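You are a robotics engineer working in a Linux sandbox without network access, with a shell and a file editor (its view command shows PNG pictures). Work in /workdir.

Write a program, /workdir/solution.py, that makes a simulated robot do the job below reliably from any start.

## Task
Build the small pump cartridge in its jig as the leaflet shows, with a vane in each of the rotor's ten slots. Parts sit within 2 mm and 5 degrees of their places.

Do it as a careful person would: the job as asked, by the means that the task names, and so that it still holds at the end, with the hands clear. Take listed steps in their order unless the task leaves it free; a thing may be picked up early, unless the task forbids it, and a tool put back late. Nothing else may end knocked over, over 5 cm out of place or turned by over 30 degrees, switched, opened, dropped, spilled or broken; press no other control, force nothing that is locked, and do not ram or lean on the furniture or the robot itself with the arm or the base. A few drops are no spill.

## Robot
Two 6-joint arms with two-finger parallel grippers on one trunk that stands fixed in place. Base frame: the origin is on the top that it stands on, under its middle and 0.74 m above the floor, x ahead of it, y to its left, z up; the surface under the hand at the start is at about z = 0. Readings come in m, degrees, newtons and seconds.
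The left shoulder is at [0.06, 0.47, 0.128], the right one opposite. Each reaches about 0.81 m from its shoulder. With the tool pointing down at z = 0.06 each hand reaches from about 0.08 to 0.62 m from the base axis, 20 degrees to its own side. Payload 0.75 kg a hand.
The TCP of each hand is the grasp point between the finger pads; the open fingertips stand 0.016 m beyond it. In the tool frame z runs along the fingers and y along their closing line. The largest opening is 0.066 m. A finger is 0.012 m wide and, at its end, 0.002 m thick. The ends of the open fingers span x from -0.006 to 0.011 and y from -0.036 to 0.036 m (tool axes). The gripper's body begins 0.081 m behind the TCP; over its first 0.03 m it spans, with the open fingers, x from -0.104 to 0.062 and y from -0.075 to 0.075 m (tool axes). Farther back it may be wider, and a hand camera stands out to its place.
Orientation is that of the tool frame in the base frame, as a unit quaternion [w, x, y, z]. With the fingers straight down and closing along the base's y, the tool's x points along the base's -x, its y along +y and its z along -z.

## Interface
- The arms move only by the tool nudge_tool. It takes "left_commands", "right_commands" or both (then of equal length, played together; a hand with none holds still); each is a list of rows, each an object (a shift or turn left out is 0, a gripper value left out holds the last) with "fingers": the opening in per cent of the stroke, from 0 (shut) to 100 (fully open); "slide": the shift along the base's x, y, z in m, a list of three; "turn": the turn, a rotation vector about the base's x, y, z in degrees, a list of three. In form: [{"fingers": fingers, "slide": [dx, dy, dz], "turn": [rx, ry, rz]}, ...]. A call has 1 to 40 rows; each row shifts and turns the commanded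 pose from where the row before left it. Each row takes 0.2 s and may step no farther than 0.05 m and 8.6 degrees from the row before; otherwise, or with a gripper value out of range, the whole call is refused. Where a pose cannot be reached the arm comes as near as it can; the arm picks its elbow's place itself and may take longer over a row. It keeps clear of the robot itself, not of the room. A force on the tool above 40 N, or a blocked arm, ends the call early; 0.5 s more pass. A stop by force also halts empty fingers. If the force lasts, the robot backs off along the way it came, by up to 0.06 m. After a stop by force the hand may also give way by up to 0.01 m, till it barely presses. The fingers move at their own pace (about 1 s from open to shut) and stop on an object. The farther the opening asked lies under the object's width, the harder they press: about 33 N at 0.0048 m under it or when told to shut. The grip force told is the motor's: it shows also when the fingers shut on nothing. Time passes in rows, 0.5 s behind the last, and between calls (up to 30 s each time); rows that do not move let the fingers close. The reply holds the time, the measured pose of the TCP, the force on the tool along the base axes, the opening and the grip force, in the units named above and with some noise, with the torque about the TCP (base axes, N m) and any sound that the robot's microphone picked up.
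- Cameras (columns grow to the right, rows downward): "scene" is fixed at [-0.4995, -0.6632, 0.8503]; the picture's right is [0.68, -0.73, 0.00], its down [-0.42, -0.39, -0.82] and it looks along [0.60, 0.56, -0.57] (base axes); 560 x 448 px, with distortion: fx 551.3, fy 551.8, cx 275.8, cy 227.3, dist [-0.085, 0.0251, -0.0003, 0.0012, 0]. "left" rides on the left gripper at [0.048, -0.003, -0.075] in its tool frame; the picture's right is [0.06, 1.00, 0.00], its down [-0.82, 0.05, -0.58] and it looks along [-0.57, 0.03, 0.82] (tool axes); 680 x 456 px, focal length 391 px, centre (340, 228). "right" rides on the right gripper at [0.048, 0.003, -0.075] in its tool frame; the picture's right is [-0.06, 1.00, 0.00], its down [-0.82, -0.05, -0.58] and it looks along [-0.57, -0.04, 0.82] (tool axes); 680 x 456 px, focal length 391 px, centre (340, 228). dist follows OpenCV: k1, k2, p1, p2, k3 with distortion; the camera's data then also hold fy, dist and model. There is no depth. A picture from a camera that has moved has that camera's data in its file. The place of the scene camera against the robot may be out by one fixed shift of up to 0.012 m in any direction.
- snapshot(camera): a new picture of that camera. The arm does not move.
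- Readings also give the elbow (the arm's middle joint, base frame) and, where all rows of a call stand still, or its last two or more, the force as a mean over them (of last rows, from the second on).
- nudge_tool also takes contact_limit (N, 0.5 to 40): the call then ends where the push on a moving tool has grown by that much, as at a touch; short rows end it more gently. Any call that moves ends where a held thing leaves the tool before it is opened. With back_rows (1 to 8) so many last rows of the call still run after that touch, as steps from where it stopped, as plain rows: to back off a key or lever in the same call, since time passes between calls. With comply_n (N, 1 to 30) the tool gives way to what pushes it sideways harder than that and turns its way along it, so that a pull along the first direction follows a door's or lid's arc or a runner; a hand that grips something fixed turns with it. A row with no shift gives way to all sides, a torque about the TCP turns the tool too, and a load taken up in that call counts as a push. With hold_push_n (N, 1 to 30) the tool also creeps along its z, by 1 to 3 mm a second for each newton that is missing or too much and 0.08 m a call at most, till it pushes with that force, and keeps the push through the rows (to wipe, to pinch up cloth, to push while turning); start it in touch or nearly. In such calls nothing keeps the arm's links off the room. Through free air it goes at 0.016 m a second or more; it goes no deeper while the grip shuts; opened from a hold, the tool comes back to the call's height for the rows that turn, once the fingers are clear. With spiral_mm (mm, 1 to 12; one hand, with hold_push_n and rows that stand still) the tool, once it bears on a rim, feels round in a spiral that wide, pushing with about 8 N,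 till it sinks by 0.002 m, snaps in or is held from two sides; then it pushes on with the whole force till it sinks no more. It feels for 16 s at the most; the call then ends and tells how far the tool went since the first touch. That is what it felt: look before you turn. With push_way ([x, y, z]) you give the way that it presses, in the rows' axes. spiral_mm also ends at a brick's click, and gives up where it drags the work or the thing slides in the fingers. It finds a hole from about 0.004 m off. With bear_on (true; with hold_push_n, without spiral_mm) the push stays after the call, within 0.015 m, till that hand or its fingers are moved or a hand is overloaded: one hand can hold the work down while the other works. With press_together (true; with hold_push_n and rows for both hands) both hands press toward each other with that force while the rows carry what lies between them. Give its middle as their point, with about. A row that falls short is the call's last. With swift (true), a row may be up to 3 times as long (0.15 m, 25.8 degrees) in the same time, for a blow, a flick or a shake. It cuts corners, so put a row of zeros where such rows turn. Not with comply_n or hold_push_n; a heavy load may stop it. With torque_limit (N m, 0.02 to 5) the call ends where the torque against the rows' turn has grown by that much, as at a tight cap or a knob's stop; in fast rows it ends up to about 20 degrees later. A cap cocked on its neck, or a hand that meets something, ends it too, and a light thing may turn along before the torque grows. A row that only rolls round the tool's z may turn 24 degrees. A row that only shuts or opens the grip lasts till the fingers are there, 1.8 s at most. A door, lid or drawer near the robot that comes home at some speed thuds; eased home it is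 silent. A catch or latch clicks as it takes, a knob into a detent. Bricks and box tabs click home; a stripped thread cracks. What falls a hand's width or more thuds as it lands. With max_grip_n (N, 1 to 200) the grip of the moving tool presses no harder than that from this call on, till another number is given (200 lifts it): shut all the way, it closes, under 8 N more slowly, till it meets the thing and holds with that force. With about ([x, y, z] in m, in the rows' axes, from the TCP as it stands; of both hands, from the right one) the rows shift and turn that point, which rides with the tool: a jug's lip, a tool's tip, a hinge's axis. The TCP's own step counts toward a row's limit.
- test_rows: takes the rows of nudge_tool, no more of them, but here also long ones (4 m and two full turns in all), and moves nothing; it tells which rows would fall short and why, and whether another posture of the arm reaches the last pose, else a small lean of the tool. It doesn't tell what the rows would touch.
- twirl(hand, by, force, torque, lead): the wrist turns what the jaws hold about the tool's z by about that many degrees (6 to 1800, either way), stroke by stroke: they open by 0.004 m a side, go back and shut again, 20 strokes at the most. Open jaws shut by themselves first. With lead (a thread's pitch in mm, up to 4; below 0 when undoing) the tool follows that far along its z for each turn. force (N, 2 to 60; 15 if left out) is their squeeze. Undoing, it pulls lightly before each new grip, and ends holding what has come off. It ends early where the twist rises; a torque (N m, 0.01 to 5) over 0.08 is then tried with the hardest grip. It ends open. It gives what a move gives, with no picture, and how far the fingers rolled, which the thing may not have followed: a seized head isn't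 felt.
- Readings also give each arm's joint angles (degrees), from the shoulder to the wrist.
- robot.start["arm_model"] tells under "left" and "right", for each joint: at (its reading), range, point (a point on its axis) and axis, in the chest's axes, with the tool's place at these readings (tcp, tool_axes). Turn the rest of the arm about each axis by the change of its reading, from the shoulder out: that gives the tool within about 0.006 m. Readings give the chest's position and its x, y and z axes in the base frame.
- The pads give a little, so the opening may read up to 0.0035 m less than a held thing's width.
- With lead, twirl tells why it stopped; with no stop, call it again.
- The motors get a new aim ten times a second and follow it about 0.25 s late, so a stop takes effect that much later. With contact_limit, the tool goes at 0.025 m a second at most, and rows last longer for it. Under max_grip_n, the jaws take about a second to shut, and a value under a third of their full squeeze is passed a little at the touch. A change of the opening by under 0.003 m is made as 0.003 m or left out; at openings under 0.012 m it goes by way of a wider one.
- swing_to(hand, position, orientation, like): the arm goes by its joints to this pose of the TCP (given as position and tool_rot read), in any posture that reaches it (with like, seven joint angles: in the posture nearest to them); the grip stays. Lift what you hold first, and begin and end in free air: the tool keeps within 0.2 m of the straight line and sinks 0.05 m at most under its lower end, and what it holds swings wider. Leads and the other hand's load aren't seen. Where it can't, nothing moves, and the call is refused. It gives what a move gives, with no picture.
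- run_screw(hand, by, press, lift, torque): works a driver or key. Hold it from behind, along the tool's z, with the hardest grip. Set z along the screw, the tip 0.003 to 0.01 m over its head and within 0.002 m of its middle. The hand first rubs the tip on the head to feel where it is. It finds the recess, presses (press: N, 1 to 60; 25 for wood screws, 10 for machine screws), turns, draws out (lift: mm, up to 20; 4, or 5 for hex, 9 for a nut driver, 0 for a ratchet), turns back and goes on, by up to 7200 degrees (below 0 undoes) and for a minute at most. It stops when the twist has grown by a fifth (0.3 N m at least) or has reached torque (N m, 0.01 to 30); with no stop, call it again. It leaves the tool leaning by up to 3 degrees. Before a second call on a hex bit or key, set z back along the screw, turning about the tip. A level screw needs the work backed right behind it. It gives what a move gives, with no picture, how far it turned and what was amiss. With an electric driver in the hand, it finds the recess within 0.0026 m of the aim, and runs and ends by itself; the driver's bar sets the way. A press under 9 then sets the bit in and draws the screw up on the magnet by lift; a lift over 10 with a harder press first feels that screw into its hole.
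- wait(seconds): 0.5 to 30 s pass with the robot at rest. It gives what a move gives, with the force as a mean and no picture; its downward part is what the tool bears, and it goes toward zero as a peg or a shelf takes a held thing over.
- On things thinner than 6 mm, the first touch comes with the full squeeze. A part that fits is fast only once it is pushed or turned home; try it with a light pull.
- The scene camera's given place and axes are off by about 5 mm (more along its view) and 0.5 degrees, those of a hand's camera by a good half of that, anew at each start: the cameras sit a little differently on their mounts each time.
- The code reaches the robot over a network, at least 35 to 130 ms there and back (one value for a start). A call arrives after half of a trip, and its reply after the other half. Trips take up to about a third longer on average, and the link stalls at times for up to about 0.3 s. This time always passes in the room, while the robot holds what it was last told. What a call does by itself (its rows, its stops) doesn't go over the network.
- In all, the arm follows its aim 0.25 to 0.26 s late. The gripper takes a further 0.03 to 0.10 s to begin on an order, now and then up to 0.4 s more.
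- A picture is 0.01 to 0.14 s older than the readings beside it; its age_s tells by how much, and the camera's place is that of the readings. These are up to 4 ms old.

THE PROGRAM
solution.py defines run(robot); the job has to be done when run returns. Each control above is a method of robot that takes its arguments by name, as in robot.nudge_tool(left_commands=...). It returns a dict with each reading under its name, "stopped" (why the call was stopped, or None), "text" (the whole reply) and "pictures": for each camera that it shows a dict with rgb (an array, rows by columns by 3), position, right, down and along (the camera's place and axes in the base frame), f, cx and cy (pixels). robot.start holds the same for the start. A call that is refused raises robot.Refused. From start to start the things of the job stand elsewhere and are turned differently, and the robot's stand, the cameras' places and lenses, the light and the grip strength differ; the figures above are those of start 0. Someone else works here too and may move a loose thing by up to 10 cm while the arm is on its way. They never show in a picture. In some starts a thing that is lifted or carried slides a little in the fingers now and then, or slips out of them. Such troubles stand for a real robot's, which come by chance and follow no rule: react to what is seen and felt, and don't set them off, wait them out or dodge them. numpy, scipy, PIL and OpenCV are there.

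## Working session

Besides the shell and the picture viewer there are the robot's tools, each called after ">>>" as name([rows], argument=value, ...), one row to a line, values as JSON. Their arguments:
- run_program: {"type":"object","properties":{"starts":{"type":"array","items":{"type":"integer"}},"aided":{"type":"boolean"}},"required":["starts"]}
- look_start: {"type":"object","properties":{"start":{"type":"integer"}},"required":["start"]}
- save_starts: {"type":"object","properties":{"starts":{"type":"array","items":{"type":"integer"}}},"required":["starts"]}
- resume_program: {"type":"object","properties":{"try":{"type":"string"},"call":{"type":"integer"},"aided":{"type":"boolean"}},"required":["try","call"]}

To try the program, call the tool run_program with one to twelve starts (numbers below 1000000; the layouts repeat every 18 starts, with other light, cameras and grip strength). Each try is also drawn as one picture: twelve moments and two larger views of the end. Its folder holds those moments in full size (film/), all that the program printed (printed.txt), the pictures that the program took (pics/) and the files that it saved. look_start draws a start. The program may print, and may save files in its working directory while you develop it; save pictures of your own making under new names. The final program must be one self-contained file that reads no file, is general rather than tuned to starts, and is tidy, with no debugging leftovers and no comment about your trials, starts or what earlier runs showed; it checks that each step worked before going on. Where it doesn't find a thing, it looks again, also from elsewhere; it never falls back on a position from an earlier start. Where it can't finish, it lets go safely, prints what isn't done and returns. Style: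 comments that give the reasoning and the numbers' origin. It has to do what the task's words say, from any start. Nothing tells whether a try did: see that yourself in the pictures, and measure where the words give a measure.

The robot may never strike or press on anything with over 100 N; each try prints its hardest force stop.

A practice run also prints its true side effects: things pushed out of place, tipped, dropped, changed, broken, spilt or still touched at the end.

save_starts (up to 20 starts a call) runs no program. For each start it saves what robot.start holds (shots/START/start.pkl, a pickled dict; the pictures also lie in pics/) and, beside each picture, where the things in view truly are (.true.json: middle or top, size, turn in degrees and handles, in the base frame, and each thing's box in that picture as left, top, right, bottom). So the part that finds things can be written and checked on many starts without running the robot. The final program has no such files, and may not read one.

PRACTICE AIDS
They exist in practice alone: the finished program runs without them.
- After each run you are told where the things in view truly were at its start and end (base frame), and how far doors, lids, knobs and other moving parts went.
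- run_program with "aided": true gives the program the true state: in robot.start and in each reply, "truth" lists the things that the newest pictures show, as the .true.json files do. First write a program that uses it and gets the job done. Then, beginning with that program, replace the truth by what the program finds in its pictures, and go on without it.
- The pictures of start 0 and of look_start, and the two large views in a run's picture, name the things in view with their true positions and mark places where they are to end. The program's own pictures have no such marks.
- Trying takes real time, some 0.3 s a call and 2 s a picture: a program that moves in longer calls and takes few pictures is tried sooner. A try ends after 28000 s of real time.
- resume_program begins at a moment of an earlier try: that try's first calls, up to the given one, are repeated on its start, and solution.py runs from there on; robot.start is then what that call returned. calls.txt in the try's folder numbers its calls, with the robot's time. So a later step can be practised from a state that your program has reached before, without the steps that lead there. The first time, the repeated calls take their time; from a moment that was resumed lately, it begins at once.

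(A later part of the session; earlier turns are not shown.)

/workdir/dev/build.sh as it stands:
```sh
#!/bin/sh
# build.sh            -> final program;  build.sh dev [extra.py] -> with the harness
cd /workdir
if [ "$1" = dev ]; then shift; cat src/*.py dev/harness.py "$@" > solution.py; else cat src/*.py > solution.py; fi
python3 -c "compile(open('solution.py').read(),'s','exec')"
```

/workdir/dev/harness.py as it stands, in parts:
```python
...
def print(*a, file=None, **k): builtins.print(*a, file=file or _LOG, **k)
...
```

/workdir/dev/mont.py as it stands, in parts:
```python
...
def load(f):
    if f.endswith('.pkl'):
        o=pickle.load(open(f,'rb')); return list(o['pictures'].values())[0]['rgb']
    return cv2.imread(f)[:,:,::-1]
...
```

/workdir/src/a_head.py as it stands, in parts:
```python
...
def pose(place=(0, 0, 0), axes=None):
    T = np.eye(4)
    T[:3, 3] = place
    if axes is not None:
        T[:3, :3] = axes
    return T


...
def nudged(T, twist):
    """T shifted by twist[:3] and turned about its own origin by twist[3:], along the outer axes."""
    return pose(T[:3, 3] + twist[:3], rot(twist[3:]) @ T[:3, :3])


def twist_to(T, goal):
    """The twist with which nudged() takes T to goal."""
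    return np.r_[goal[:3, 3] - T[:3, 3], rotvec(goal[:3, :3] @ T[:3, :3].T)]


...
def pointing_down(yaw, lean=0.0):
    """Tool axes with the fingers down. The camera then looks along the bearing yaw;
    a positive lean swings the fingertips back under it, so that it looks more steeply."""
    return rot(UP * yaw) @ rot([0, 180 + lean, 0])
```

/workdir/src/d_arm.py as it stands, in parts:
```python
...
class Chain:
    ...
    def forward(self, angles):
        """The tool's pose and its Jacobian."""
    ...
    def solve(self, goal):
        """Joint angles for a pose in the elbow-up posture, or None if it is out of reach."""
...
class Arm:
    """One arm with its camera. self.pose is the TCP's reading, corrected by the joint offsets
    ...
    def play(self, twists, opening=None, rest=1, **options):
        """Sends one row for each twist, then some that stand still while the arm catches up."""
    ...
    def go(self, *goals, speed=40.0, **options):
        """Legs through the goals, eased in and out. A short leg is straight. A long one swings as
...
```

View /workdir/start0/pics/000_scene.png

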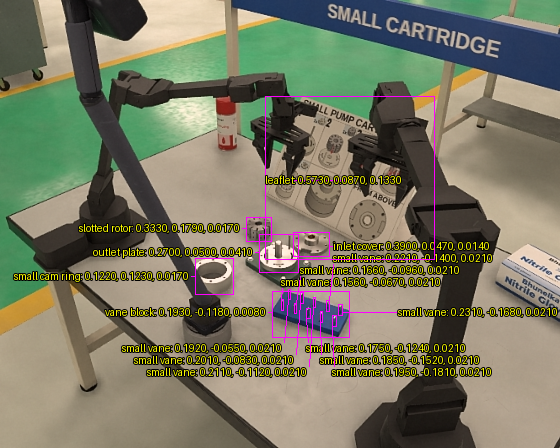

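```bash
cd /workdir && ls runs runs/013_start6 runs/013_start6/film && cat runs/013_start0/log.txt runs/013_start6/log.txt | cut -c1-330
```

```text
runs:
002_start0
003_start0
004_start0
004_start17
005_start0
005_start5
006_start0
007_start0
008_start0
009_start0
009_start10
009_start13
009_start16
009_start4
009_start5
010_start11
011_start14
012_start14
013_start0
013_start6

runs/013_start6:
calls.txt
film
film.png
fits.pkl
log.txt
moves.txt
pics
places.pkl
printed.txt
solution.py
v001.pkl
v002.pkl
v003.pkl
v004.pkl
v005.pkl
v006.pkl
v007.pkl
v008.pkl
v009.pkl
v010.pkl
v011.pkl
v012.pkl
v013.pkl
v014.pkl
v015.pkl
v016.pkl
v017.pkl
v018.pkl
v019.pkl
v020.pkl
v021.pkl
v022.pkl
v023.pkl
v024.pkl
v025.pkl
v026.pkl
v027.pkl
v028.pkl
v029.pkl
v030.pkl
v031.pkl
v032.pkl
v033.pkl
v034.pkl
v035.pkl
v036.pkl
v037.pkl

runs/013_start6/film:
00_0s.png
01_19s.png
02_37s.png
03_58s.png
04_80s.png
05_97s.png
06_118s.png
07_139s.png
08_172s.png
09_211s.png
10_272s.png
11_316s.png
 v0 fit fingers (0.6 -0.4 -0.4 y-0.1 t0.2) sc 0.96 n114
mount True [ 47.23  -2.61 -75.17]
 v0 fit fingers (-1.0 3.6 3.6 y-0.1 t0.2) sc 0.95 n114
mount True [ 48.77  -0.33 -79.26]
{'mast': '(0.0 0.0 0.0 y0.0 t0.0)', 'jig': '(263.7 64.0 0.0 y0.2 t0.0)', 'rotor': '(328.5 194.1 -0.0 y1.6 t0.0)', 'cover': '(384.4 61.9 -0.0 y-67.8 t0.0)', 'ring': '(116.2 130.1 -0.0 y45.1 t0.0)', 'block': '(184.8 -113.8 0.0 y17.4 t0.0)'}
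 v10 find jig (269.6 63.4 -3.1 y1.2 t2.6) sc 0.86 n373
 v11 find jig (277.8 47.0 0.8 y1.0 t0.6) sc 0.86 n398
 v12 find jig (281.8 48.9 6.1 y-0.1 t0.5) sc 0.82 n359
 v13 find jig (281.9 52.8 3.4 y-0.0 t0.2) sc 0.89 n383
 v14 find jig (280.0 53.1 3.2 y-0.1 t0.8) sc 0.90 n398
 v15 find rotor (342.3 181.3 1.0 y1.5 t0.6) sc 0.74 n291
PLAN rotor 7.421149650687456 left 414.0 lean 0.0
 v16 find rotor (342.8 181.7 2.6 y1.3 t0.5) sc 0.71 n284
at grasp [-0.03 -0.56 -0.47 -0.18 -0.   -0.17]
gripped 61.800000000000004 [ 0.07 -0.46 -0.67 -0.19 -0.   -0.17] [-0.1  1.   5.5]
 v17 fit rotor (335.4 188.0 27.1 y1.2 t1.4) sc 0.67 n263
held 61.5 [ 0.09 -0.57 -0.98 -1.11 -0.29 -0.08] [  2.2  -0.8 -12. ] (336.2 183.5 58.5)
 v18 fit rotor (209.0 95.7 136.6 y54.1 t2.9) sc 0.65 n263
held 61.5 [ 0.02 -0.11 -0.05 -0.56  0.16  0.53]
 v18 fit jig (282.8 48.3 -3.4 y-0.1 t0.5) sc 0.06 n394
entry [ 0.48  0.15  2.86 -0.39 -0.23 -0.06] [ 5.2 -8.2 17.8]
down 65.0 [ -4.11   4.29 -16.91   1.77   1.25  -0.27] [ 4.7 -7.4  0.6]
down 53.0 [-3.91  3.89 -9.1   3.1   2.03 -0.3 ] [-3.4  5.2 -7. ]
down 30.0 [-3.41  3.42  5.4   3.82  2.39 -0.79] [-7.9 14.8  4. ]
spiral [-2.79  3.42  3.71  3.67  2.33  2.08] ['time_s: 153.7', "left joints allow a turn about the tool's z of: [200.0, -140.0]", 'the left tool went since the first touch: [0.0005, -0.0001, -0.0016]']
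down 28.0 [-2.28  3.11  5.51  3.84  2.15  3.05] [-8.6 20.8 11.7]
spiral [-1.88  2.84  4.41  4.56  2.52  4.01] ['time_s: 172.8', "left joints allow a turn about the tool's z of: [200.0, -140.0]", 'the left tool went since the first touch: [0.0003, -0.0001, -0.0014]']
released [-2.08  2.97  2.27  4.57  2.88  4.12]
 v23 fit jig (279.4 53.1 3.6 y-0.1 t0.6) sc 0.82 n308
 v23 find rotor (279.7 53.5 33.8 y52.4 t1.2) sc 0.76 n285
SEATED rotor (0.3 0.7 30.2 y52.4 t0.6) 0.7630955330175229
 v24 find ring (131.8 123.4 -0.9 y44.1 t0.5) sc 0.73 n295
PLAN ring 17.51520040672469 left 0 lean 18.0
 v25 find ring (132.4 123.3 -0.7 y45.3 t0.6) sc 0.76 n146
at grasp [-0.34  0.2   1.33 -0.24  0.1  -0.31]
gripped 12.3 [ 0.36  0.1   0.87 -0.38 -0.23 -0.52] [ 1.8 -0.3  5.2]
 v26 fit ring (130.4 130.1 25.3 y46.1 t1.1) sc 0.58 n106
held 12.3 [ 0.38 -1.58 -1.23 -2.11 -0.79  1.02] [  0.3  -0.8 -13.3] (158.6 100.9 62.7)
 v27 fit ring (337.2 147.9 134.5 y0.8 t2.8) sc 0.63 n106
held 12.3 [ 0.08 -0.17 -0.32 -0.36  0.01 -0.05]
 v27 fit jig (280.6 52.5 4.7 y-0.3 t0.3) sc 0.75 n238
entry [-0.13  0.22  0.4   0.14  0.02 -0.27] [  1.   -2.  -14.1]
down 69.0 [ 0.3  -0.6   4.84 -0.15 -0.22  0.1 ] [  9.5 -16.6  -6.3]
 !! t225.3 left stopped in row 10 (left hand): it sank and bears again, or is held from two sides; the commanded pose is now the measured one {} (278.2 12.7 79.7)
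spiral [ -1.02   1.04 -31.47  -2.55  -1.98  -0.71] ['time_s: 225.3', "left joints allow a turn about the tool's z of: [50.0, -290.0]", 'the left tool went since the first touch: [-0.0002, -0.0001, -0.0133]', 'stopped in row 10 (left hand): it sank and bears again, or is held from two sides; the commanded pose is now the measured
down 57.0 [ -1.93   1.2  -15.87  -1.72  -1.62  -1.38] [ -7.4   8.5 -20.9]
down 45.0 [-1.81  1.67 -1.85 -1.01 -1.28 -1.22] [-10.4  15.3 -21.5]
down 43.0 [-1.35  1.17  1.21 -0.42 -1.15 -1.18] [-11.8  18.4 -17.7]
released [-2.15  0.77 -1.51 -0.48 -1.03 -1.63]
 v31 fit jig (280.5 52.5 3.5 y0.1 t0.6) sc 0.69 n126
 v31 find ring (280.5 52.6 32.6 y-2.5 t1.3) sc 0.51 n292
SEATED ring (0.2 0.3 29.1 y-2.6 t1.1) 0.5090140422511173
time 239.4 11.122565733
 v0 fit fingers (-1.8 -1.2 -1.3 y0.3 t0.3) sc 0.95 n114
mount True [ 49.25  -2.3  -74.48]
 v0 fit fingers (0.8 2.0 -1.3 y-0.1 t0.1) sc 0.96 n114
mount True [ 46.77   1.24 -74.36]
{'mast': '(0.0 0.0 0.0 y0.0 t0.0)', 'jig': '(272.5 60.2 0.0 y-0.7 t0.0)', 'rotor': '(296.2 174.1 -0.0 y0.6 t0.0)', 'cover': '(426.5 187.2 0.0 y82.8 t0.0)', 'ring': '(257.5 332.0 -0.0 y20.3 t0.0)', 'block': '(138.4 -111.3 0.0 y-37.2 t0.0)'}
 v10 find jig (271.5 58.5 1.3 y-0.9 t1.4) sc 0.85 n380
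 v11 find jig (274.2 49.5 1.0 y-0.5 t0.3) sc 0.89 n409
 v12 find jig (273.4 48.5 6.1 y0.2 t0.4) sc 0.86 n382
 v13 find jig (272.6 48.4 5.1 y-0.2 t0.2) sc 0.87 n412
 v14 find jig (272.9 48.8 5.4 y0.1 t0.2) sc 0.90 n397
 v15 find rotor (294.7 161.8 1.3 y1.4 t0.3) sc 0.77 n291
PLAN rotor 5.659744192961962 left 342.0 lean 0.0
 v16 find rotor (294.8 162.3 2.3 y1.4 t0.7) sc 0.70 n285
at grasp [-0.88  0.22 -0.82  0.07  0.09 -0.1 ]
gripped 61.6 [-0.98  0.32 -1.1  -0.03  0.04 -0.09] [ 1.1 -2.1  5.9]
 v17 fit rotor (288.2 170.9 29.7 y1.5 t2.8) sc 0.62 n263
held 61.6 [-0.64  0.45 -0.31 -0.35  0.23  0.33] [  0.2  -1.8 -12.8] (286.6 167.3 60.2)
 v18 fit rotor (355.6 90.1 135.7 y-17.2 t1.2) sc 0.68 n261
held 61.6 [-0.04  0.22 -0.11  0.86 -1.02  0.51]
 v18 fit jig (273.4 47.0 14.4 y1.3 t0.8) sc 0.08 n385
entry [ 0.64 -1.06 -1.64 -0.25  0.05 -0.05] [ 2.5 -5.2 -7.2]
down 65.0 [ 0.78 -1.35  2.78 -0.55 -0.14 -0.03] [  5.6 -11.   -4.7]
down 53.0 [ 0.37  0.23  6.6  -0.94 -0.48 -0.01] [ 4.1 -7.3  2.1]
 !! t150.9 left stopped in row 10 (left hand): it sank and bears again, or is held from two sides; the commanded pose is now the measured one {} (270.1 47.1 75.5)
spiral [ -1.38   2.11 -22.57  -1.88  -0.96   0.07] ['time_s: 150.9', "left joints allow a turn about the tool's z of: [80.0, -260.0]", 'the left tool went since the first touch: [-0.0018, 0.0019, -0.0292]', 'stopped in row 10 (left hand): it sank and bears again, or is held from two sides; the commanded pose is now the measured 
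down 30.0 [-1.39  2.16 -1.41 -1.58 -0.76 -0.04] [-3.8  7.7 -5.3]
down 28.0 [-1.17  1.94 -1.76 -1.05 -0.52 -0.05] [-6.3 10.6 -7.1]
released [-1.2   2.36 -3.97 -0.93 -0.49 -0.06]
 v22 fit jig (272.7 48.5 5.4 y0.1 t0.1) sc 0.86 n262
 v22 find rotor (272.6 48.3 35.0 y-17.8 t0.8) sc 0.77 n283
SEATED rotor (-0.2 -0.2 29.6 y-18.0 t0.7) 0.7738881742108309
 v23 find ring (260.8 319.5 1.6 y21.0 t0.2) sc 0.76 n308
PLAN ring 10.431295351877685 left 0 lean 0.0
 v24 find ring (260.8 319.4 1.8 y20.5 t0.1) sc 0.78 n208
at grasp [-1.28 -0.29 -1.34 -0.06 -0.09  0.31]
gripped 11.9 [-1.06  0.03 -2.35 -0.09  0.02  1.23] [-0.9  0.3  3.7]
 v25 fit ring (250.1 324.3 35.4 y17.1 t3.0) sc 0.59 n127
held 11.9 [-2.22 -0.02 -0.85  0.46  0.17 -2.63] [  1.4   0.1 -14.4] (235.6 360.1 71.8)
 v26 fit ring (309.5 101.9 127.7 y0.1 t0.5) sc 0.60 n127
held 11.9 [-0.01  0.33  0.03  0.54 -0.09  0.37]
 v26 fit jig (273.7 49.3 5.2 y0.1 t0.3) sc 0.66 n218
entry [-0.1   0.28 -2.15  0.17  0.05  0.52] [ -0.4  -0.8 -10.9]
down 69.0 [ 1.12 -4.05  7.14 -0.85 -0.55  0.53] [ 3.4 -5.7 -5.8]
 !! t210.8 left stopped in row 10 (left hand): it sank and bears again, or is held from two sides; the commanded pose is now the measured one {} (280.3 80.6 101.8)
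spiral [10.18 -8.37 -6.65 -2.43 -1.2   0.35] ['time_s: 210.8', "left joints allow a turn about the tool's z of: [50.0, -290.0]", 'the left tool went since the first touch: [0.008, -0.0028, -0.0083]', 'stopped in row 10 (left hand): it sank and bears again, or is held from two sides; the commanded pose is now the measured one']
down 57.0 [ 7.76 -3.03  5.04 -3.44 -1.89  1.52] [  8.8 -11.3   6.2]
spiral [ 6.46 -0.76  2.81 -2.04 -2.54  6.1 ] ['time_s: 231.1', "left joints allow a turn about the tool's z of: [60.0, -280.0]", 'the left tool went since the first touch: [-0.0015, 0.002, -0.002]']
down 45.0 [ 6.22 -0.01 14.23 -3.4  -3.14  6.71] [ 9.9  2.7 16.6]
spiral [10.43 -2.3  14.53 -1.16 -1.45  3.1 ] ['time_s: 251.6', "left joints allow a turn about the tool's z of: [60.0, -290.0]", 'the left tool went since the first touch: [0.0043, -0.0022, 0.0001]']
down 43.0 [11.77 -1.61 14.97 -2.73 -2.64  3.02] [ 2.9 13.7 25.1]
spiral [17.08  0.21 12.54 -1.29 -1.02 -2.06] ['time_s: 272.2', "left joints allow a turn about the tool's z of: [50.0, -290.0]", 'the left tool went since the first touch: [0.0053, 0.0019, -0.0023]']
released [21.85  3.03 10.53 -1.17 -1.14 -1.49]
 v33 fit jig (272.9 48.5 5.5 y-0.0 t0.2) sc 0.50 n126
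 v33 find ring (278.0 45.1 36.1 y-80.2 t0.5) sc 0.17 n287
SEATED ring (5.0 -3.4 30.6 y-80.1 t0.3) 0.17156172473920142
time 281.1 9.510261642
```

```bash
cd /workdir && for f in dev/e5.py dev/e6.py dev/e7.py; do echo "== $f"; cat $f; done; ls runs/006_start0 runs/007_start0 runs/008_start0; sed -n '/t1[0-9][0-9]\./p' runs/013_start6/moves.txt | sed -n 1,60p | cut -c1-150
```

```text
== dev/e5.py
def run(robot):
    np.set_printoptions(linewidth=200,suppress=True,precision=1)
    L=Arm(robot,'left');Rr=Arm(robot,'right');m=robot.start['arm_model']['left']
    Rr.go([0.25,-0.35,0.3],DOWN)
    cmd=[L.p,L.R];rng=np.random.default_rng(0)
    def path(Ps,R=DOWN):
        rows=[]
        for p in Ps:
            rv=Rot.from_matrix(R@cmd[1].T).as_rotvec(degrees=True)
            rows.append({'slide':list(map(float,p-cmd[0])),'turn':list(map(float,rv))});cmd[:]=[p,R]
        L.rows(rows);return (L.p-cmd[0])*1000
    P=np.array([0.27,0.05,0.115]);Z=np.array([0,0,1e-3]);X=np.array([1e-3,0,0]);Y=np.array([0,1e-3,0])
    path(list(np.linspace(L.p,P,8)))
    def test(name,f,n=8,jit=1.):
        E=np.array([path(f(P+np.r_[rng.normal(size=2)*1e-3*jit,0])) for k in range(n)])
        print(name,'mean',E.mean(0),'std',E.std(0).round(2).tolist(),E[:,0],E[:,1],E[:,2])
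    test('same',lambda p:[p+20*Z,p+20*Z,p+10*Z,p,p],jit=0)
    test('fast',lambda p:[p+20*Z,p+20*Z,p+10*Z,p,p])
    test('slow',lambda p:[p+20*Z,p+20*Z]+[p+k*Z for k in range(18,-1,-2)]+[p])
    S=np.array([.89,.45,0])*1e-3
    test('bias',lambda p:[p+20*Z+8*S,p+20*Z+8*S,p+10*Z+4*S,p,p])
    test('biasslow',lambda p:[p+20*Z+8*S]*2+[p+k*(Z+.4*S) for k in range(18,-1,-2)]+[p])
    U=np.array([.45,-.89,0])*1e-3
    test('dither',lambda p:[p+(-1)**k*(12-k)/12*(14*Z+6*S+3*U) for k in range(13)]+[p])
    test('dither2',lambda p:[p+(-1)**(k//2)*(12-k//2)/12*(12*Z+5*S+3*U) for k in range(26)])
    for k in range(10):
        print('still',path([cmd[0]]),L.last['left_force'],L.last['left_joint angles'])
    for k in range(6):
        print('tiny',path([cmd[0]+rng.normal(size=3)*1e-5]),L.last['left_force'],L.last['left_joint angles'])
    for k in range(3):
        L.last=robot.wait(seconds=5);print('wait',(L.p-cmd[0])*1000,L.last['left_force'])
    for k in range(14):
        path([cmd[0]+rng.normal(size=3)*[2e-3,2e-3,3e-3]]*2);L.snap2(f't{k}')
== dev/e6.py
def run(robot):
    np.set_printoptions(linewidth=200,suppress=True,precision=1)
    L=Arm(robot,'left');Rr=Arm(robot,'right');m=robot.start['arm_model']['left']
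    Rr.go([0.25,-0.35,0.3],DOWN)
    cmd=[L.p,L.R];rng=np.random.default_rng(0)
    def path(Ps,R=DOWN,**k):
        rows=[]
        for p in Ps:
            rv=Rot.from_matrix(R@cmd[1].T).as_rotvec(degrees=True)
            rows.append({'slide':list(map(float,p-cmd[0])),'turn':list(map(float,rv))});cmd[:]=[p,R]
        L.rows(rows,**k);return (L.p-cmd[0])*1000
    P=np.array([0.27,0.05,0.115]);Z=np.array([0,0,1e-3]);X=np.array([1e-3,0,0]);Y=np.array([0,1e-3,0])
    path(list(np.linspace(L.p,P,8)));path([P+3*Z]*10)
    out=open('out.txt','w')
    for s in(.05,.15,.4,1.):
        for k in range(10):
            path([cmd[0]+(1 if k%4 in(0,3) else -1)*s*Z]*6)
            print(s,(cmd[0]-P)*1e3,(L.p-P)*1e3,L.last['left_force'],L.last['left_wrist_torque'],L.last['left_joint angles'],file=out)
    for k in range(16):
        path([cmd[0]+(k+1)*-.05*Z for k in range(20)])
        print('ramp',(cmd[0]-P)*1e3,(L.p-cmd[0])*1e3,L.last['left_force'],file=out)
    for k in range(8):
        path([cmd[0]+15*Z]*2+[cmd[0]+8*Z])
        e=path([cmd[0]-8*Z],contact_limit=20)
        print('cl',L.last['time_s'],e,L.last['left_force'],file=out)
== dev/e7.py
import pickle
JOINTS=[0,1,3,4,5,6]
class Kin:
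    def __init__(s,m):
        s.at=np.array(m['at'])[JOINTS];s.points=np.array(m['point'])[JOINTS]*1000+[0,0,128];s.axes=unit(np.array(m['axis'])[JOINTS])
        s.tool=pose(np.array(m['tcp'])*1000+[0,0,128],Rotation.from_matrix(np.array(m['tool_axes']).T).as_matrix())
    def forward(s,q):
        T=np.eye(4);P=[];A=[]
        for p,a,d in zip(s.points,s.axes,q-s.at):
            P.append(apply(T,p));A.append(T[:3,:3]@a);R=rot(a*d);T=T@pose(p-R@p,R)
        T=T@s.tool;P=np.array(P);A=np.array(A)
        return T,np.vstack([np.radians(np.cross(A,T[:3,3]-P)).T,A.T])
class A2:
    def __init__(s,robot,h):
        s.r=robot;s.h=h;s.k=Kin(robot.start['arm_model'][h]);s.take(robot.start);s.play=np.zeros(6);s.D=np.array([.2,.6,.35,.2,.25,.25])
    def take(s,r):
        w,x,y,z=r[s.h+'_tool_rot'];s.T=pose(np.array(r[s.h+'_position'])*1000,Rotation.from_quat([x,y,z,w]).as_matrix());s.q=np.array(r[s.h+'_joint angles'])[JOINTS];s.J=s.k.forward(s.q)[1]
    def send(s,tw,n=None,still=1):
        n=n or int(max(1,np.ceil(norm(tw[:3])/40),np.ceil(norm(tw[3:])/8)));T0=s.T
        s.take(s.r.nudge_tool(**{s.h+'_commands':[{'slide':(tw[:3]/n/1000).tolist(),'turn':(tw[3:]/n).tolist()}]*n+[{}]*still}))
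        s.play=np.clip(s.play+np.linalg.solve(s.J,tw-twist_to(T0,s.T)),-s.D,s.D)
    def step(s,G,mode,kap=.7):
        e=twist_to(s.T,G)
        if norm(e[3:])<.6: e[3:]=0
        dq=np.linalg.solve(s.J,e)
        if mode.startswith('wrist') and norm(e[:2])<1.5:
            dq=np.linalg.solve(s.J,np.r_[0,0,e[2] if abs(e[2])>.7 else 0,0,0,0]);dq[3:5]+=np.linalg.solve(s.J[:2,3:5],e[:2])
        if mode.endswith('play'):
            eff=abs(dq)*np.maximum(np.linalg.norm(s.J[:3],axis=0),1);sg=np.sign(dq)
            dq=dq+sg*np.maximum(s.D*kap-sg*s.play,0)*np.clip(eff/.3,0,1)
        s.send(s.J@dq)
def run(robot):
    np.set_printoptions(linewidth=200,suppress=True,precision=1)
    L=A2(robot,'left');R=A2(robot,'right');R.send(twist_to(R.T,pose([250,-350,300],pointing_down(0))))
    rng=np.random.default_rng(0);out={}
    for mode in('plain','play','wrist','wristplay'):
        for k in range(8):
            G=pose([270+rng.normal()*20,[50,150][k%2]+rng.normal()*20,115],pointing_down(rng.uniform(-40,40)))
            L.send(twist_to(L.T,raised(G,20)+pose(np.r_[rng.normal(size=2)*3,0])-np.eye(4)));L.send(twist_to(L.T,G));E=[twist_to(G,L.T)]
            for i in range(7): L.step(G,mode);E.append(twist_to(G,L.T))
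            for i in range(5): G=raised(G,-1);L.step(G,mode);E.append(twist_to(G,L.T))
            out.setdefault(mode,[]).append(E)
    pickle.dump(out,open('out.pkl','wb'))
runs/006_start0:
calls.txt
film
film.png
pics
printed.txt
solution.py
t0.pkl
t1.pkl
t10.pkl
t11.pkl
t12.pkl
t13.pkl
t2.pkl
t3.pkl
t4.pkl
t5.pkl
t6.pkl
t7.pkl
t8.pkl
t9.pkl

runs/007_start0:
calls.txt
film
film.png
out.txt
pics
printed.txt
solution.py

runs/008_start0:
calls.txt
film
film.png
out.pkl
pics
printed.txt
solution.py
41 t101.3 l (300.1 183.2 135.7) F[ 5. -7.  1.] w66.0 g0 sent 9 [ 25.4 131.   20.8  -0.4  -2.2  -0.3] op66.0 
42 t102.2 l (300.1 183.3 135.7) F[ 4. -6.  1.] w66.0 g0 sent 0   
43 t105.2 l (290.0 160.5 93.5) F[ 1. -1.  4.] w66.0 g0 sent 8 [ -8.4 -23.7 -50.7  -8.3   5.9 -13.6] op66.0 
44 t106.0 l (289.9 160.6 93.3) F[ 1. -0.  3.] w66.0 g0 sent 0   
45 t107.6 l (293.7 160.4 56.8) F[ 0. -1.  4.] w66.0 g0 sent 3 [  2.7  -0.6 -35.7   0.4   1.3   0.1]  
46 t108.7 l (293.6 160.5 56.6) F[-1.  1.  2.] w66.0 g0 sent 1 [-1.1 -0.4  0.8  0.1  0.1 -0.2]  
47 t109.7 l (292.0 160.2 56.5) F[-1.  3. -0.] w66.0 g0 sent 1 [-1.  -0.5  1.   0.  -0.1 -0.1]  
48 t111.7 l (293.0 157.5 36.6) F[-0. -2.  4.] w66.0 g0 sent 6 [  0.6  -0.1 -22.9   0.    0.    0. ]  
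49 t112.8 l (291.7 160.2 32.8) F[ 2. -3.  3.] w66.0 g0 sent 1 [-0.4  2.6 -3.   0.1 -0.  -0. ]  
50 t114.0 l (291.6 160.3 32.5) F[ 2. -2.  6.] w61.6 g33 sent 0  op0.0 
51 t114.8 l (291.6 160.3 32.5) F[ 1. -2.  6.] w61.6 g32 sent 0   
52 t117.3 l (286.5 167.5 59.9) F[  1.  -1. -12.] w61.6 g33 sent 8 [ 0.  0. 45.  0.  0.  0.]  
53 t118.1 l (286.6 167.3 60.2) F[  0.  -2. -13.] w61.6 g33 sent 0   
54 t121.1 l (352.0 89.0 166.4) F[ -8.  11. -10.] w61.6 g33 sent 9 [ 61.3 -75.7 100.3  -1.9  -1.8 -19.2]  
55 t122.0 l (352.0 88.9 166.4) F[ -7.  10. -10.] w61.6 g33 sent 0   
56 t124.6 l (271.9 44.0 135.0) F[-1.  0. -4.] w61.6 g33 sent 8 [-79.3 -43.9 -36.2   1.1   1.4   0.4]  
57 t125.4 l (271.9 44.1 134.8) F[-1.  2. -4.] w61.6 g33 sent 0   
58 t126.8 l (271.3 44.7 121.5) F[-1.  1. -3.] w61.6 g33 sent 2 [ -0.3   0.8 -15.7   0.3   0.4   0.1]  
59 t127.8 l (271.4 44.3 117.0) F[ 2. -3. -4.] w61.6 g33 sent 1 [ 0.4  0.1 -2.4 -0.4  0.  -0. ]  
60 t128.9 l (270.7 44.0 116.8) F[ 1. -0. -4.] w61.6 g32 sent 1 [ 0.3  0.6  2.1 -0.   0.1 -0.1]  
61 t129.9 l (271.1 45.5 116.7) F[-2.  4. -6.] w61.6 g33 sent 1 [ 1.   0.9  2.2  0.2 -0.3  0.1]  
62 t130.9 l (271.3 46.4 116.8) F[-4.  7. -8.] w61.6 g33 sent 1 [ 0.6 -0.6  2.4 -0.3 -0.2  0.2]  
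63 t132.0 l (271.6 45.6 117.0) F[-3.  7. -9.] w61.6 g33 sent 1 [ 0.4 -1.5  2.3 -0.5 -0.2 -0. ]  
64 t133.0 l (271.8 45.4 117.3) F[-2.  5. -9.] w61.6 g33 sent 1 [ 0.1 -0.7  2.1 -0.3 -0.1 -0. ]  
65 t134.1 l (272.3 43.8 117.4) F[ 2. -5. -7.] w61.6 g33 sent 1 [-0.1 -0.5  1.8 -0.3 -0.1 -0. ]  
66 t135.7 l (272.4 43.6 112.9) F[  6. -11.  -5.] w61.6 g33 sent 4 [-0.8  1.1 -7.4  0.   0.   0. ]  
67 t138.1 l (271.8 45.2 104.7) F[ 4. -7.  2.] w61.6 g33 sent 8 [ -0.9   1.4 -14.8   0.    0.    0. ]  
68 t138.9 l (271.8 45.3 104.7) F[ 4. -7.  2.] w61.6 g32 sent 0   
69 t150.9 l (270.1 47.1 75.5) F[-2.  4. -4.] w61.6 g34 sent 0   {'hold_push_n': 8, 'spiral_mm': 4}
70 t152.1 l (269.7 47.3 73.7) F[-4.  8. -5.] w61.6 g34 sent 2 [ 1.1 -2.  -0.4  0.   0.   0. ]  
71 t153.3 l (269.9 47.1 71.3) F[-6. 11. -7.] w61.6 g33 sent 2 [ 1.4 -2.1 -0.6  0.   0.   0. ]  
72 t154.2 l (270.0 46.9 71.3) F[-6.  9. -8.] w61.6 g33 sent 0   
73 t156.8 l (269.9 47.5 71.0) F[-1.  2. -1.] w66.0 g0 sent 0  op66.0 
74 t157.7 l (269.9 47.5 71.1) F[-3.  2. -0.] w66.0 g0 sent 0   
75 t160.1 l (271.2 43.7 108.0) F[ 0. -1. -6.] w66.0 g0 sent 8 [ 0.  0. 45.  0.  0.  0.]  
76 t161.8 l (278.1 50.0 162.9) F[ 2. -6. -2.] w66.0 g0 sent 3 [  6.1   7.3  54.2   5.9 -10.1   2.9] op66.0 
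77 t162.6 l (277.8 49.6 164.0) F[ 4. -7. -0.] w66.0 g0 sent 0   
78 t166.5 l (259.3 341.4 152.8) F[ 3. -4.  2.] w66.0 g0 sent 12 [-21.5 291.8 -27.5  -0.   -0.1  29.9] op66.0 
79 t167.3 l (259.3 341.5 152.7) F[ 3. -4.  2.] w66.0 g0 sent 0   
80 t172.1 l (244.2 355.2 88.6) F[1. 1. 4.] w30.0 g0 sent 15 [-17.7  13.9 -67.2  -6.6  10.2 -38.6] op30.0 
81 t172.9 l (244.1 355.2 88.5) F[ 0. -0.  3.] w30.0 g0 sent 0   
82 t174.5 l (243.6 355.8 57.2) F[ 1. -0.  4.] w30.0 g0 sent 3 [ -0.6   0.6 -31.3   0.8   0.2  -0.8]  
83 t176.3 l (242.2 355.5 36.8) F[0. 0. 4.] w30.0 g0 sent 5 [ -0.2   0.  -19.    0.    0.    0. ]  
84 t177.8 l (242.4 355.8 35.8) F[-0.  1.  3.] w11.9 g33 sent 0  op0.0 
85 t178.6 l (242.4 355.8 35.8) F[-1.  0.  4.] w11.9 g32 sent 0   
86 t181.1 l (235.4 360.3 71.5) F[  1.   0. -14.] w11.9 g33 sent 8 [ 0.  0. 45.  0.  0.  0.]  
87 t181.9 l (235.6 360.1 71.8) F[  1.   0. -14.] w11.9 g32 sent 0   
88 t185.7 l (305.3 141.9 161.9) F[ -5.   9. -11.] w11.9 g33 sent 13 [  65.9 -218.6   92.7   -2.4   -1.8  -16.8]  
89 t186.5 l (305.3 141.8 162.0) F[ -6.   8. -11.] w11.9 g33 sent 0   
90 t188.8 l (268.2 90.7 127.4) F[-4.  9. -9.] w11.9 g33 sent 6 [-34.5 -52.7 -33.5  -0.1   0.3  -0. ]  
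91 t189.6 l (268.5 89.8 127.3) F[ -4.  10. -10.] w11.9 g33 sent 0   
92 t190.8 l (270.3 84.8 122.1) F[ 0. -2. -4.] w11.9 g33 sent 1 [ 1.6 -0.8 -9.9 -0.4  0.3 -0. ]  
93 t191.8 l (271.2 88.2 117.9) F[-1.  1. -5.] w11.9 g34 sent 1 [-0.2  4.2 -4.7  0.9  0.3 -0.1]  
94 t192.8 l (270.7 88.8 116.5) F[ 1.  0. -4.] w11.9 g33 sent 1 [-1.1  0.8 -0.5  0.2 -0.   0.1]  
95 t193.9 l (270.4 90.2 114.4) F[ 2. -4. -4.] w11.9 g34 sent 1 [-0.6  0.2  0.9 -0.  -0.3  0.1]  
96 t194.9 l (269.9 90.8 114.3) F[ -2.   3. -10.] w11.9 g33 sent 1 [-0.3 -1.3  3.1 -0.3 -0.1 -0.1]  
97 t195.9 l (269.5 90.4 114.7) F[ -3.   6. -11.] w11.9 g33 sent 1 [ 0.2 -1.9  3.2 -0.6 -0.2  0.1]  
98 t197.0 l (269.5 89.6 114.8) F[ -0.   1. -10.] w11.9 g34 sent 1 [ 0.6 -1.5  2.8 -0.6 -0.2  0.1]  
99 t198.0 l (270.0 89.2 115.3) F[ -0.  -1. -11.] w11.9 g33 sent 1 [ 0.6 -0.7  2.7 -0.4 -0.2  0.1]  
100 t199.7 l (271.2 85.0 115.6) F[ 3. -6. -6.] w11.9 g33 sent 4 [ 0.1 -0.2 -6.8  0.   0.   0. ]  
```

```bash
cd /workdir && python3 -c "
import pickle,numpy as np
np.set_printoptions(linewidth=220,suppress=True,precision=2)
o=pickle.load(open('runs/008_start0/out.pkl','rb'))
for k,v in o.items():
    E=np.array(v);print(k,E.shape)
    print(' rms xy',np.sqrt((E[:,:,:2]**2).sum(2).mean(0)));print(' rms z ',np.sqrt((E[:,:,2]**2).mean(0)));print(' rms ang',np.sqrt((E[:,:,3:]**2).sum(2).mean(0)))
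"; head -60 runs/007_start0/out.txt | cut -c1-200; python3 -c "
import pickle
s=pickle.load(open('/workdir/shots/0/start.pkl','rb'))
print({k:v for k,v in s.items() if k.startswith('left')})
print(s['arm_model']['left'])
"
```

```text
plain (8, 13, 6)
 rms xy [2.08 1.36 1.12 1.23 0.95 0.61 0.67 0.82 0.62 0.68 0.78 0.45 1.05]
 rms z  [3.56 1.8  2.33 1.53 1.06 1.24 1.26 1.12 1.27 1.02 0.9  0.93 1.04]
 rms ang [0.48 0.5  0.39 0.41 0.41 0.43 0.5  0.4  0.38 0.35 0.33 0.34 0.42]
play (8, 13, 6)
 rms xy [1.99 1.29 0.88 1.41 1.23 1.18 1.1  0.89 1.15 1.12 0.74 0.76 0.61]
 rms z  [4.72 1.78 3.15 2.25 1.36 1.28 0.63 1.11 1.14 0.88 0.62 1.29 1.  ]
 rms ang [0.6  0.41 0.68 0.7  0.46 0.52 0.44 0.32 0.45 0.39 0.33 0.38 0.44]
wrist (8, 13, 6)
 rms xy [2.07 1.49 1.06 1.01 1.1  1.46 1.26 1.06 0.98 0.75 1.73 1.19 0.89]
 rms z  [4.42 2.1  1.9  1.54 1.62 1.4  1.29 1.47 1.59 1.15 1.43 1.01 1.23]
 rms ang [0.55 0.51 0.44 0.52 0.56 0.69 0.51 0.4  0.46 0.44 0.73 0.53 0.51]
wristplay (8, 13, 6)
 rms xy [2.28 0.82 0.96 0.52 0.83 1.   0.78 0.8  0.91 0.96 0.88 0.66 0.65]
 rms z  [5.28 2.39 1.97 1.11 0.98 0.68 0.74 0.43 0.83 0.81 0.6  0.91 0.65]
 rms ang [0.42 0.39 0.53 0.51 0.49 0.45 0.78 0.76 0.9  0.82 0.94 1.06 1.06]
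0.05 [0. 0. 3.] [-0.8  1.2  5.1] [-1.4, 2.5, 0.3] [-0.19, -0.01, -0.01] [63.6, 23.3, 0.0, 78.3, -0.2, 78.1, 63.7]
0.05 [0. 0. 3.] [-0.9  1.3  5. ] [-3.7, 5.4, -1.4] [-0.23, -0.06, 0.0] [63.6, 23.3, 0.0, 78.3, -0.2, 78.2, 63.7]
0.05 [0. 0. 3.] [-0.9  1.2  5. ] [-2.5, 4.4, -1.6] [-0.19, -0.07, 0.0] [63.6, 23.3, 0.0, 78.3, -0.2, 78.2, 63.7]
0.05 [0. 0. 3.] [-0.9  1.2  4.9] [-2.4, 4.1, -1.1] [-0.19, -0.05, 0.03] [63.6, 23.3, 0.0, 78.3, -0.2, 78.2, 63.7]
0.05 [0. 0. 3.] [-0.9  1.1  4.9] [-1.9, 4.3, -1.6] [-0.19, -0.05, 0.02] [63.6, 23.3, 0.0, 78.2, -0.2, 78.2, 63.7]
0.05 [0. 0. 3.] [-0.9  1.1  4.8] [-3.1, 4.0, -0.5] [-0.18, -0.03, -0.02] [63.6, 23.4, 0.0, 78.2, -0.2, 78.3, 63.7]
0.05 [0. 0. 3.] [-1.   1.   4.6] [-1.1, 3.8, 0.3] [-0.18, -0.04, -0.02] [63.6, 23.4, 0.0, 78.2, -0.2, 78.3, 63.7]
0.05 [0. 0. 3.] [-1.   1.   4.6] [-2.0, 2.8, -0.2] [-0.14, -0.02, 0.03] [63.6, 23.4, 0.0, 78.2, -0.3, 78.3, 63.7]
0.05 [0. 0. 3.] [-1.   0.9  4.5] [-1.9, 2.3, 0.5] [-0.12, -0.06, -0.01] [63.6, 23.4, 0.0, 78.2, -0.3, 78.3, 63.7]
0.05 [0. 0. 3.] [-1.   0.9  4.4] [-2.0, 2.8, -0.1] [-0.13, -0.03, -0.02] [63.6, 23.4, 0.0, 78.2, -0.3, 78.3, 63.7]
0.15 [0.  0.  3.1] [-1.   0.9  4.3] [-1.7, 2.2, 0.2] [-0.14, -0.02, -0.03] [63.6, 23.5, 0.0, 78.1, -0.3, 78.3, 63.7]
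0.15 [0. 0. 3.] [-1.   0.9  4.2] [-0.4, 2.4, -0.2] [-0.1, -0.02, -0.02] [63.6, 23.5, 0.0, 78.1, -0.3, 78.3, 63.7]
0.15 [0.  0.  2.9] [-1.   0.9  4.2] [-0.9, 1.4, -0.8] [-0.13, -0.06, 0.02] [63.6, 23.5, 0.0, 78.1, -0.3, 78.3, 63.7]
0.15 [0. 0. 3.] [-1.   1.   4.1] [-0.4, 2.0, -0.4] [-0.11, -0.03, -0.03] [63.6, 23.5, 0.0, 78.1, -0.3, 78.3, 63.7]
0.15 [0.  0.  3.1] [-0.9  0.9  4. ] [-0.1, 0.7, -0.7] [-0.05, -0.05, -0.02] [63.6, 23.5, 0.0, 78.1, -0.3, 78.4, 63.7]
0.15 [0. 0. 3.] [-0.9  0.9  3.9] [-1.4, 1.2, -0.2] [-0.07, 0.01, -0.07] [63.6, 23.5, 0.0, 78.1, -0.3, 78.4, 63.7]
0.15 [0.  0.  2.9] [-0.9  0.9  3.9] [-1.2, 2.6, 0.0] [-0.08, 0.0, 0.01] [63.6, 23.5, 0.0, 78.1, -0.3, 78.4, 63.7]
0.15 [0. 0. 3.] [-0.9  0.9  3.8] [-0.7, 1.6, 1.0] [-0.07, -0.02, 0.03] [63.6, 23.5, 0.0, 78.1, -0.3, 78.4, 63.7]
0.15 [0.  0.  3.1] [-0.9  0.9  3.7] [-1.0, 1.1, 0.5] [-0.06, 0.0, 0.01] [63.6, 23.6, 0.0, 78.1, -0.3, 78.4, 63.7]
0.15 [0. 0. 3.] [-0.9  0.9  3.7] [-0.7, 1.1, 0.9] [-0.04, 0.0, -0.04] [63.6, 23.6, 0.0, 78.1, -0.3, 78.4, 63.7]
0.4 [0.  0.  3.4] [-0.9  0.9  3.7] [-0.7, 2.8, -0.8] [-0.18, -0.08, 0.0] [63.6, 23.6, 0.0, 78.1, -0.3, 78.4, 63.7]
0.4 [0. 0. 3.] [-1.   0.9  3.7] [-0.7, 2.3, -0.2] [-0.12, -0.08, -0.02] [63.6, 23.6, 0.0, 78.1, -0.3, 78.4, 63.7]
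0.4 [0.  0.  2.6] [-1.   0.9  3.6] [-0.2, -1.4, 1.5] [0.06, 0.05, -0.01] [63.6, 23.6, 0.0, 78.1, -0.3, 78.4, 63.7]
0.4 [0. 0. 3.] [-1.1  1.2  3.5] [0.3, -1.1, 0.7] [0.03, 0.05, -0.02] [63.6, 23.6, 0.0, 78.1, -0.3, 78.4, 63.7]
0.4 [0.  0.  3.4] [-1.   1.1  3.6] [-1.7, 3.7, -1.2] [-0.14, -0.08, -0.01] [63.6, 23.6, 0.0, 78.1, -0.3, 78.4, 63.7]
0.4 [0. 0. 3.] [-0.9  1.   3.6] [-1.9, 2.5, -0.8] [-0.16, -0.06, 0.0] [63.6, 23.6, 0.0, 78.1, -0.3, 78.4, 63.7]
0.4 [0.  0.  2.6] [-0.9  1.   3.7] [-1.7, 2.9, -0.7] [-0.16, -0.04, 0.04] [63.6, 23.6, 0.0, 78.0, -0.3, 78.4, 63.7]
0.4 [0. 0. 3.] [-0.8  1.   3.6] [-0.2, 0.3, 0.0] [-0.08, -0.03, -0.01] [63.6, 23.6, 0.0, 78.0, -0.3, 78.5, 63.7]
0.4 [0.  0.  3.4] [-0.8  1.1  3.6] [0.0, 0.1, 0.0] [-0.08, 0.0, -0.01] [63.6, 23.6, 0.0, 78.0, -0.3, 78.5, 63.7]
0.4 [0. 0. 3.] [-0.8  1.1  3.5] [-0.8, 0.4, -0.3] [-0.06, -0.04, -0.01] [63.6, 23.6, 0.0, 78.0, -0.3, 78.5, 63.7]
1.0 [0. 0. 4.] [-0.8  1.2  3.5] [-0.9, 1.1, -1.1] [-0.17, -0.07, 0.0] [63.6, 23.6, 0.0, 78.0, -0.3, 78.5, 63.7]
1.0 [0. 0. 3.] [-0.8  1.2  3.5] [0.6, 0.5, 0.5] [-0.01, 0.0, -0.02] [63.6, 23.6, 0.0, 78.0, -0.3, 78.5, 63.7]
1.0 [0. 0. 2.] [-0.8  1.2  3.4] [0.6, 0.2, 1.3] [0.15, 0.07, 0.01] [63.6, 23.6, 0.0, 78.1, -0.3, 78.5, 63.7]
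1.0 [0. 0. 3.] [-0.9  1.3  3.3] [0.7, -1.0, 0.8] [0.04, 0.05, 0.02] [63.6, 23.7, 0.0, 78.1, -0.3, 78.5, 63.7]
1.0 [0. 0. 4.] [-0.9  1.3  3.2] [0.5, -0.8, -0.6] [-0.12, -0.09, -0.01] [63.6, 23.7, 0.0, 78.1, -0.3, 78.5, 63.7]
1.0 [0. 0. 3.] [-0.9  1.4  3.2] [0.1, -0.1, 0.4] [0.02, 0.02, -0.02] [63.6, 23.7, 0.0, 78.1, -0.3, 78.5, 63.7]
1.0 [0. 0. 2.] [-0.9  1.4  3. ] [1.2, -2.6, 1.6] [0.17, 0.11, 0.01] [63.6, 23.7, 0.0, 78.1, -0.3, 78.5, 63.8]
1.0 [0. 0. 3.] [-0.9  1.4  3. ] [1.0, -2.8, 0.6] [0.1, 0.02, -0.04] [63.6, 23.7, 0.0, 78.1, -0.3, 78.4, 63.8]
1.0 [0. 0. 4.] [-0.9  1.5  3. ] [-0.5, -0.1, 0.0] [-0.06, -0.01, 0.03] [63.6, 23.7, 0.0, 78.1, -0.3, 78.4, 63.7]
1.0 [0. 0. 3.] [-0.9  1.6  2.9] [-0.1, -2.5, 1.7] [0.11, 0.04, 0.0] [63.6, 23.6, 0.0, 78.2, -0.3, 78.4, 63.8]
ramp [0. 0. 2.] [-0.9  1.5  0.8] [-1.6, 2.2, -0.3]
ramp [0. 0. 1.] [-0.8  1.3  1.5] [-0.7, -1.0, 0.4]
ramp [0. 0. 0.] [-0.8  1.6  2.2] [0.8, -1.4, 2.1]
ramp [ 0.  0. -1.] [-0.6  1.1  2.6] [0.5, -1.6, 2.7]
ramp [ 0.  0. -2.] [-0.7  1.3  3.1] [0.5, -0.7, 1.1]
ramp [ 0.  0. -3.] [-0.6  1.1  3.3] [1.7, -2.3, 2.3]
ramp [ 0.  0. -4.] [-0.7  1.   3.8] [1.7, -2.1, 2.1]
ramp [ 0.  0. -5.] [-0.6  1.3  4.2] [0.6, -0.6, 1.9]
ramp [ 0.  0. -6.] [-0.7  1.6  4.7] [0.8, -1.3, 1.8]
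ramp [ 0.  0. -7.] [-0.6  1.2  4.9] [0.2, -0.1, 2.2]
ramp [ 0.  0. -8.] [-0.9  1.6  4.3] [0.9, -1.3, 1.3]
ramp [ 0.  0. -9.] [-0.9  1.7  4.6] [1.8, -0.8, 1.6]
ramp [  0.   0. -10.] [-0.6  1.2  4.9] [1.2, -2.5, 2.3]
ramp [  0.   0. -11.] [-0.7  1.5  5.3] [0.9, -0.7, 1.8]
ramp [  0.   0. -12.] [-0.9  1.4  5.6] [1.9, -0.7, 1.3]
ramp [  0.   0. -13.] [-0.6  1.3  6. ] [0.1, -0.4, 1.7]
cl 152.3 [-1.   1.6  5.2] [1.9, -3.7, 2.5]
cl 154.3 [-0.3  0.2  7.6] [2.4, -2.5, 3.0]
cl 156.3 [-0.5  1.3  6.4] [1.9, -3.6, 2.5]
cl 158.4 [0.  0.  7.8] [0.9, -2.3, 3.6]
{'left_position': [0.3339, 0.1134, 0.2266], 'left_tool_rot': [-0.005, 0.003, 1.0, 0.006], 'left_force': [-1.2, 0.2, -0.5], 'left_wrist_torque': [0.02, -0.01, 0.0], 'left_gripper_width': 0.066, 'left_grip_force': 0.0, 'left_joint angles': [52.5, 19.2, 0.0, 64.2, 0.1, 97.6, 52.1], 'left_elbow': [0.1539, 0.347, 0.3918]}
{'at': [52.47, 19.22, 0.0, 64.18, 0.05, 97.57, 52.1], 'range': [[-175.0, 175.0], [-104.0, 70.0], [0.0, 0.0], [2.0, 178.0], [-175.0, 175.0], [-105.0, 126.0], [-175.0, 175.0]], 'point': [[0.06, 0.47, -0.048], [0.06, 0.47, 0.0], [0.06, 0.47, 0.0], [0.1544, 0.3471, 0.2637], [0.2754, 0.1895, 0.2867], [0.336, 0.1107, 0.2982], [0.3348, 0.1121, 0.1934]], 'axis': [[0.0, 0.0, -1.0], [0.793, 0.6092, 0.0], [0.0, 0.0, 0.0], [0.793, 0.6092, 0.0], [-0.6051, 0.7878, -0.1149], [0.7931, 0.6091, -0.0009], [0.0111, -0.0129, 0.9999]], 'slides': [False, False, False, False, False, False, False], 'tcp': [0.3338, 0.1133, 0.0985], 'tool_axes': [[-0.9999, 0.0057, 0.0104], [0.0058, 0.9999, 0.0129], [-0.0103, 0.0129, -0.9999]]}
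```

```bash
cd /workdir && cat > dev/x4.py <<'EOF'

def run(robot):
    L,R=arms=[Arm(robot,'left'),Arm(robot,'right')]
    rng=np.random.default_rng(1)
    L.go(pose([270,170,150],pointing_down(20)),opening=14);R.play([]);R.go(pose([270,-60,150],pointing_down(70,-10)),opening=14)
    L.play([]);R.play([])
    cmd={a.side:a.reading.copy() for a in arms};q0={a.side:a.chain.solve(a.reading) for a in arms}
    cmd={a.side:a.chain.forward(q0[a.side])[0] for a in arms}
    seqR=[]
    for j in range(6):
        for k in list(range(1,13))+list(range(11,-13,-1))+list(range(-11,1)):
            d=np.zeros(6);d[j]=k*(0.12 if j==1 else 0.07);seqR.append(d)
    log=[];TL=cmd['left'].copy();home=TL.copy()
    for d in seqR:
        TR=R.chain.forward(q0['right']+d)[0]
        s=np.exp(rng.uniform(np.log(.3),np.log(6)))
        tw=np.r_[rng.normal(size=3)*s*[.6,.6,1],rng.normal(size=3)*.05*s]+.15*twist_to(TL,home)
        TL=nudged(TL,tw)
        rows={}
        for a,T in((L,TL),(R,TR)):
            t=twist_to(cmd[a.side],T);cmd[a.side]=T
            rows[a.side+'_commands']=[{'slide':(t[:3]/2000).tolist(),'turn':(t[3:]/2).tolist()}]*2+[{}]*3
        r=robot.nudge_tool(**rows)
        log.append(({k:v.copy() for k,v in cmd.items()},{k:v for k,v in r.items() if k not in('pictures','text')}))
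    pickle.dump(dict(log=log,start={k:v for k,v in robot.start.items() if k!='pictures'}),open('out.pkl','wb'))
EOF
dev/build.sh dev dev/x4.py
```

```text
(no output)
```

>>> run_program(starts=[0])

```text
start 0: the program ran to its end; ended at 457 s after 293 calls; force stops 0; side effects: none; picture: runs/014_start0/film.png
truly, at the start (base frame, m): slotted rotor middle [0.333, 0.179, 0.017], turned 109.0 degrees; small cam ring middle [0.122, 0.123, 0.017], turned 135.0 degrees; inlet cover middle [0.39, 0.047, 0.014], turned 22.0 degrees; small vane middle [0.156, -0.067, 0.021], turned 19.0 degrees; small vane middle [0.166, -0.096, 0.021], turned 19.0 degrees; small vane middle [0.175, -0.124, 0.021], turned 19.0 degrees; small vane middle [0.185, -0.152, 0.021], turned 19.0 degrees; small vane middle [0.195, -0.181, 0.021], turned 19.0 degrees; small vane middle [0.192, -0.055, 0.021], turned 19.0 degrees; small vane middle [0.201, -0.083, 0.021], turned 19.0 degrees; small vane middle [0.211, -0.112, 0.021], turned 19.0 degrees; small vane middle [0.221, -0.14, 0.021], turned 19.0 degrees; small vane middle [0.231, -0.168, 0.021], turned 19.0 degrees; outlet plate middle [0.27, 0.05, 0.041], turned -90.0 degrees; leaflet middle [0.573, 0.087, 0.133], turned -91.0 degrees; vane block middle [0.193, -0.118, 0.008], turned -71.0 degrees
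truly, at the end (base frame, m): slotted rotor middle [0.333, 0.179, 0.017], turned 109.0 degrees; small cam ring middle [0.122, 0.123, 0.017], turned 135.0 degrees; inlet cover middle [0.39, 0.047, 0.014], turned 22.0 degrees; small vane middle [0.156, -0.067, 0.021], turned 19.0 degrees; small vane middle [0.166, -0.096, 0.021], turned 19.0 degrees; small vane middle [0.175, -0.124, 0.021], turned 19.0 degrees; small vane middle [0.185, -0.152, 0.021], turned 19.0 degrees; small vane middle [0.195, -0.181, 0.021], turned 19.0 degrees; small vane middle [0.192, -0.055, 0.021], turned 19.0 degrees; small vane middle [0.201, -0.083, 0.021], turned 19.0 degrees; small vane middle [0.211, -0.112, 0.021], turned 19.0 degrees; small vane middle [0.221, -0.14, 0.021], turned 19.0 degrees; small vane middle [0.231, -0.168, 0.021], turned 19.0 degrees; outlet plate middle [0.27, 0.05, 0.041], turned -90.0 degrees; vane block middle [0.193, -0.118, 0.008], turned -71.0 degrees; leaflet middle [0.573, 0.087, 0.133], turned -91.0 degrees
```

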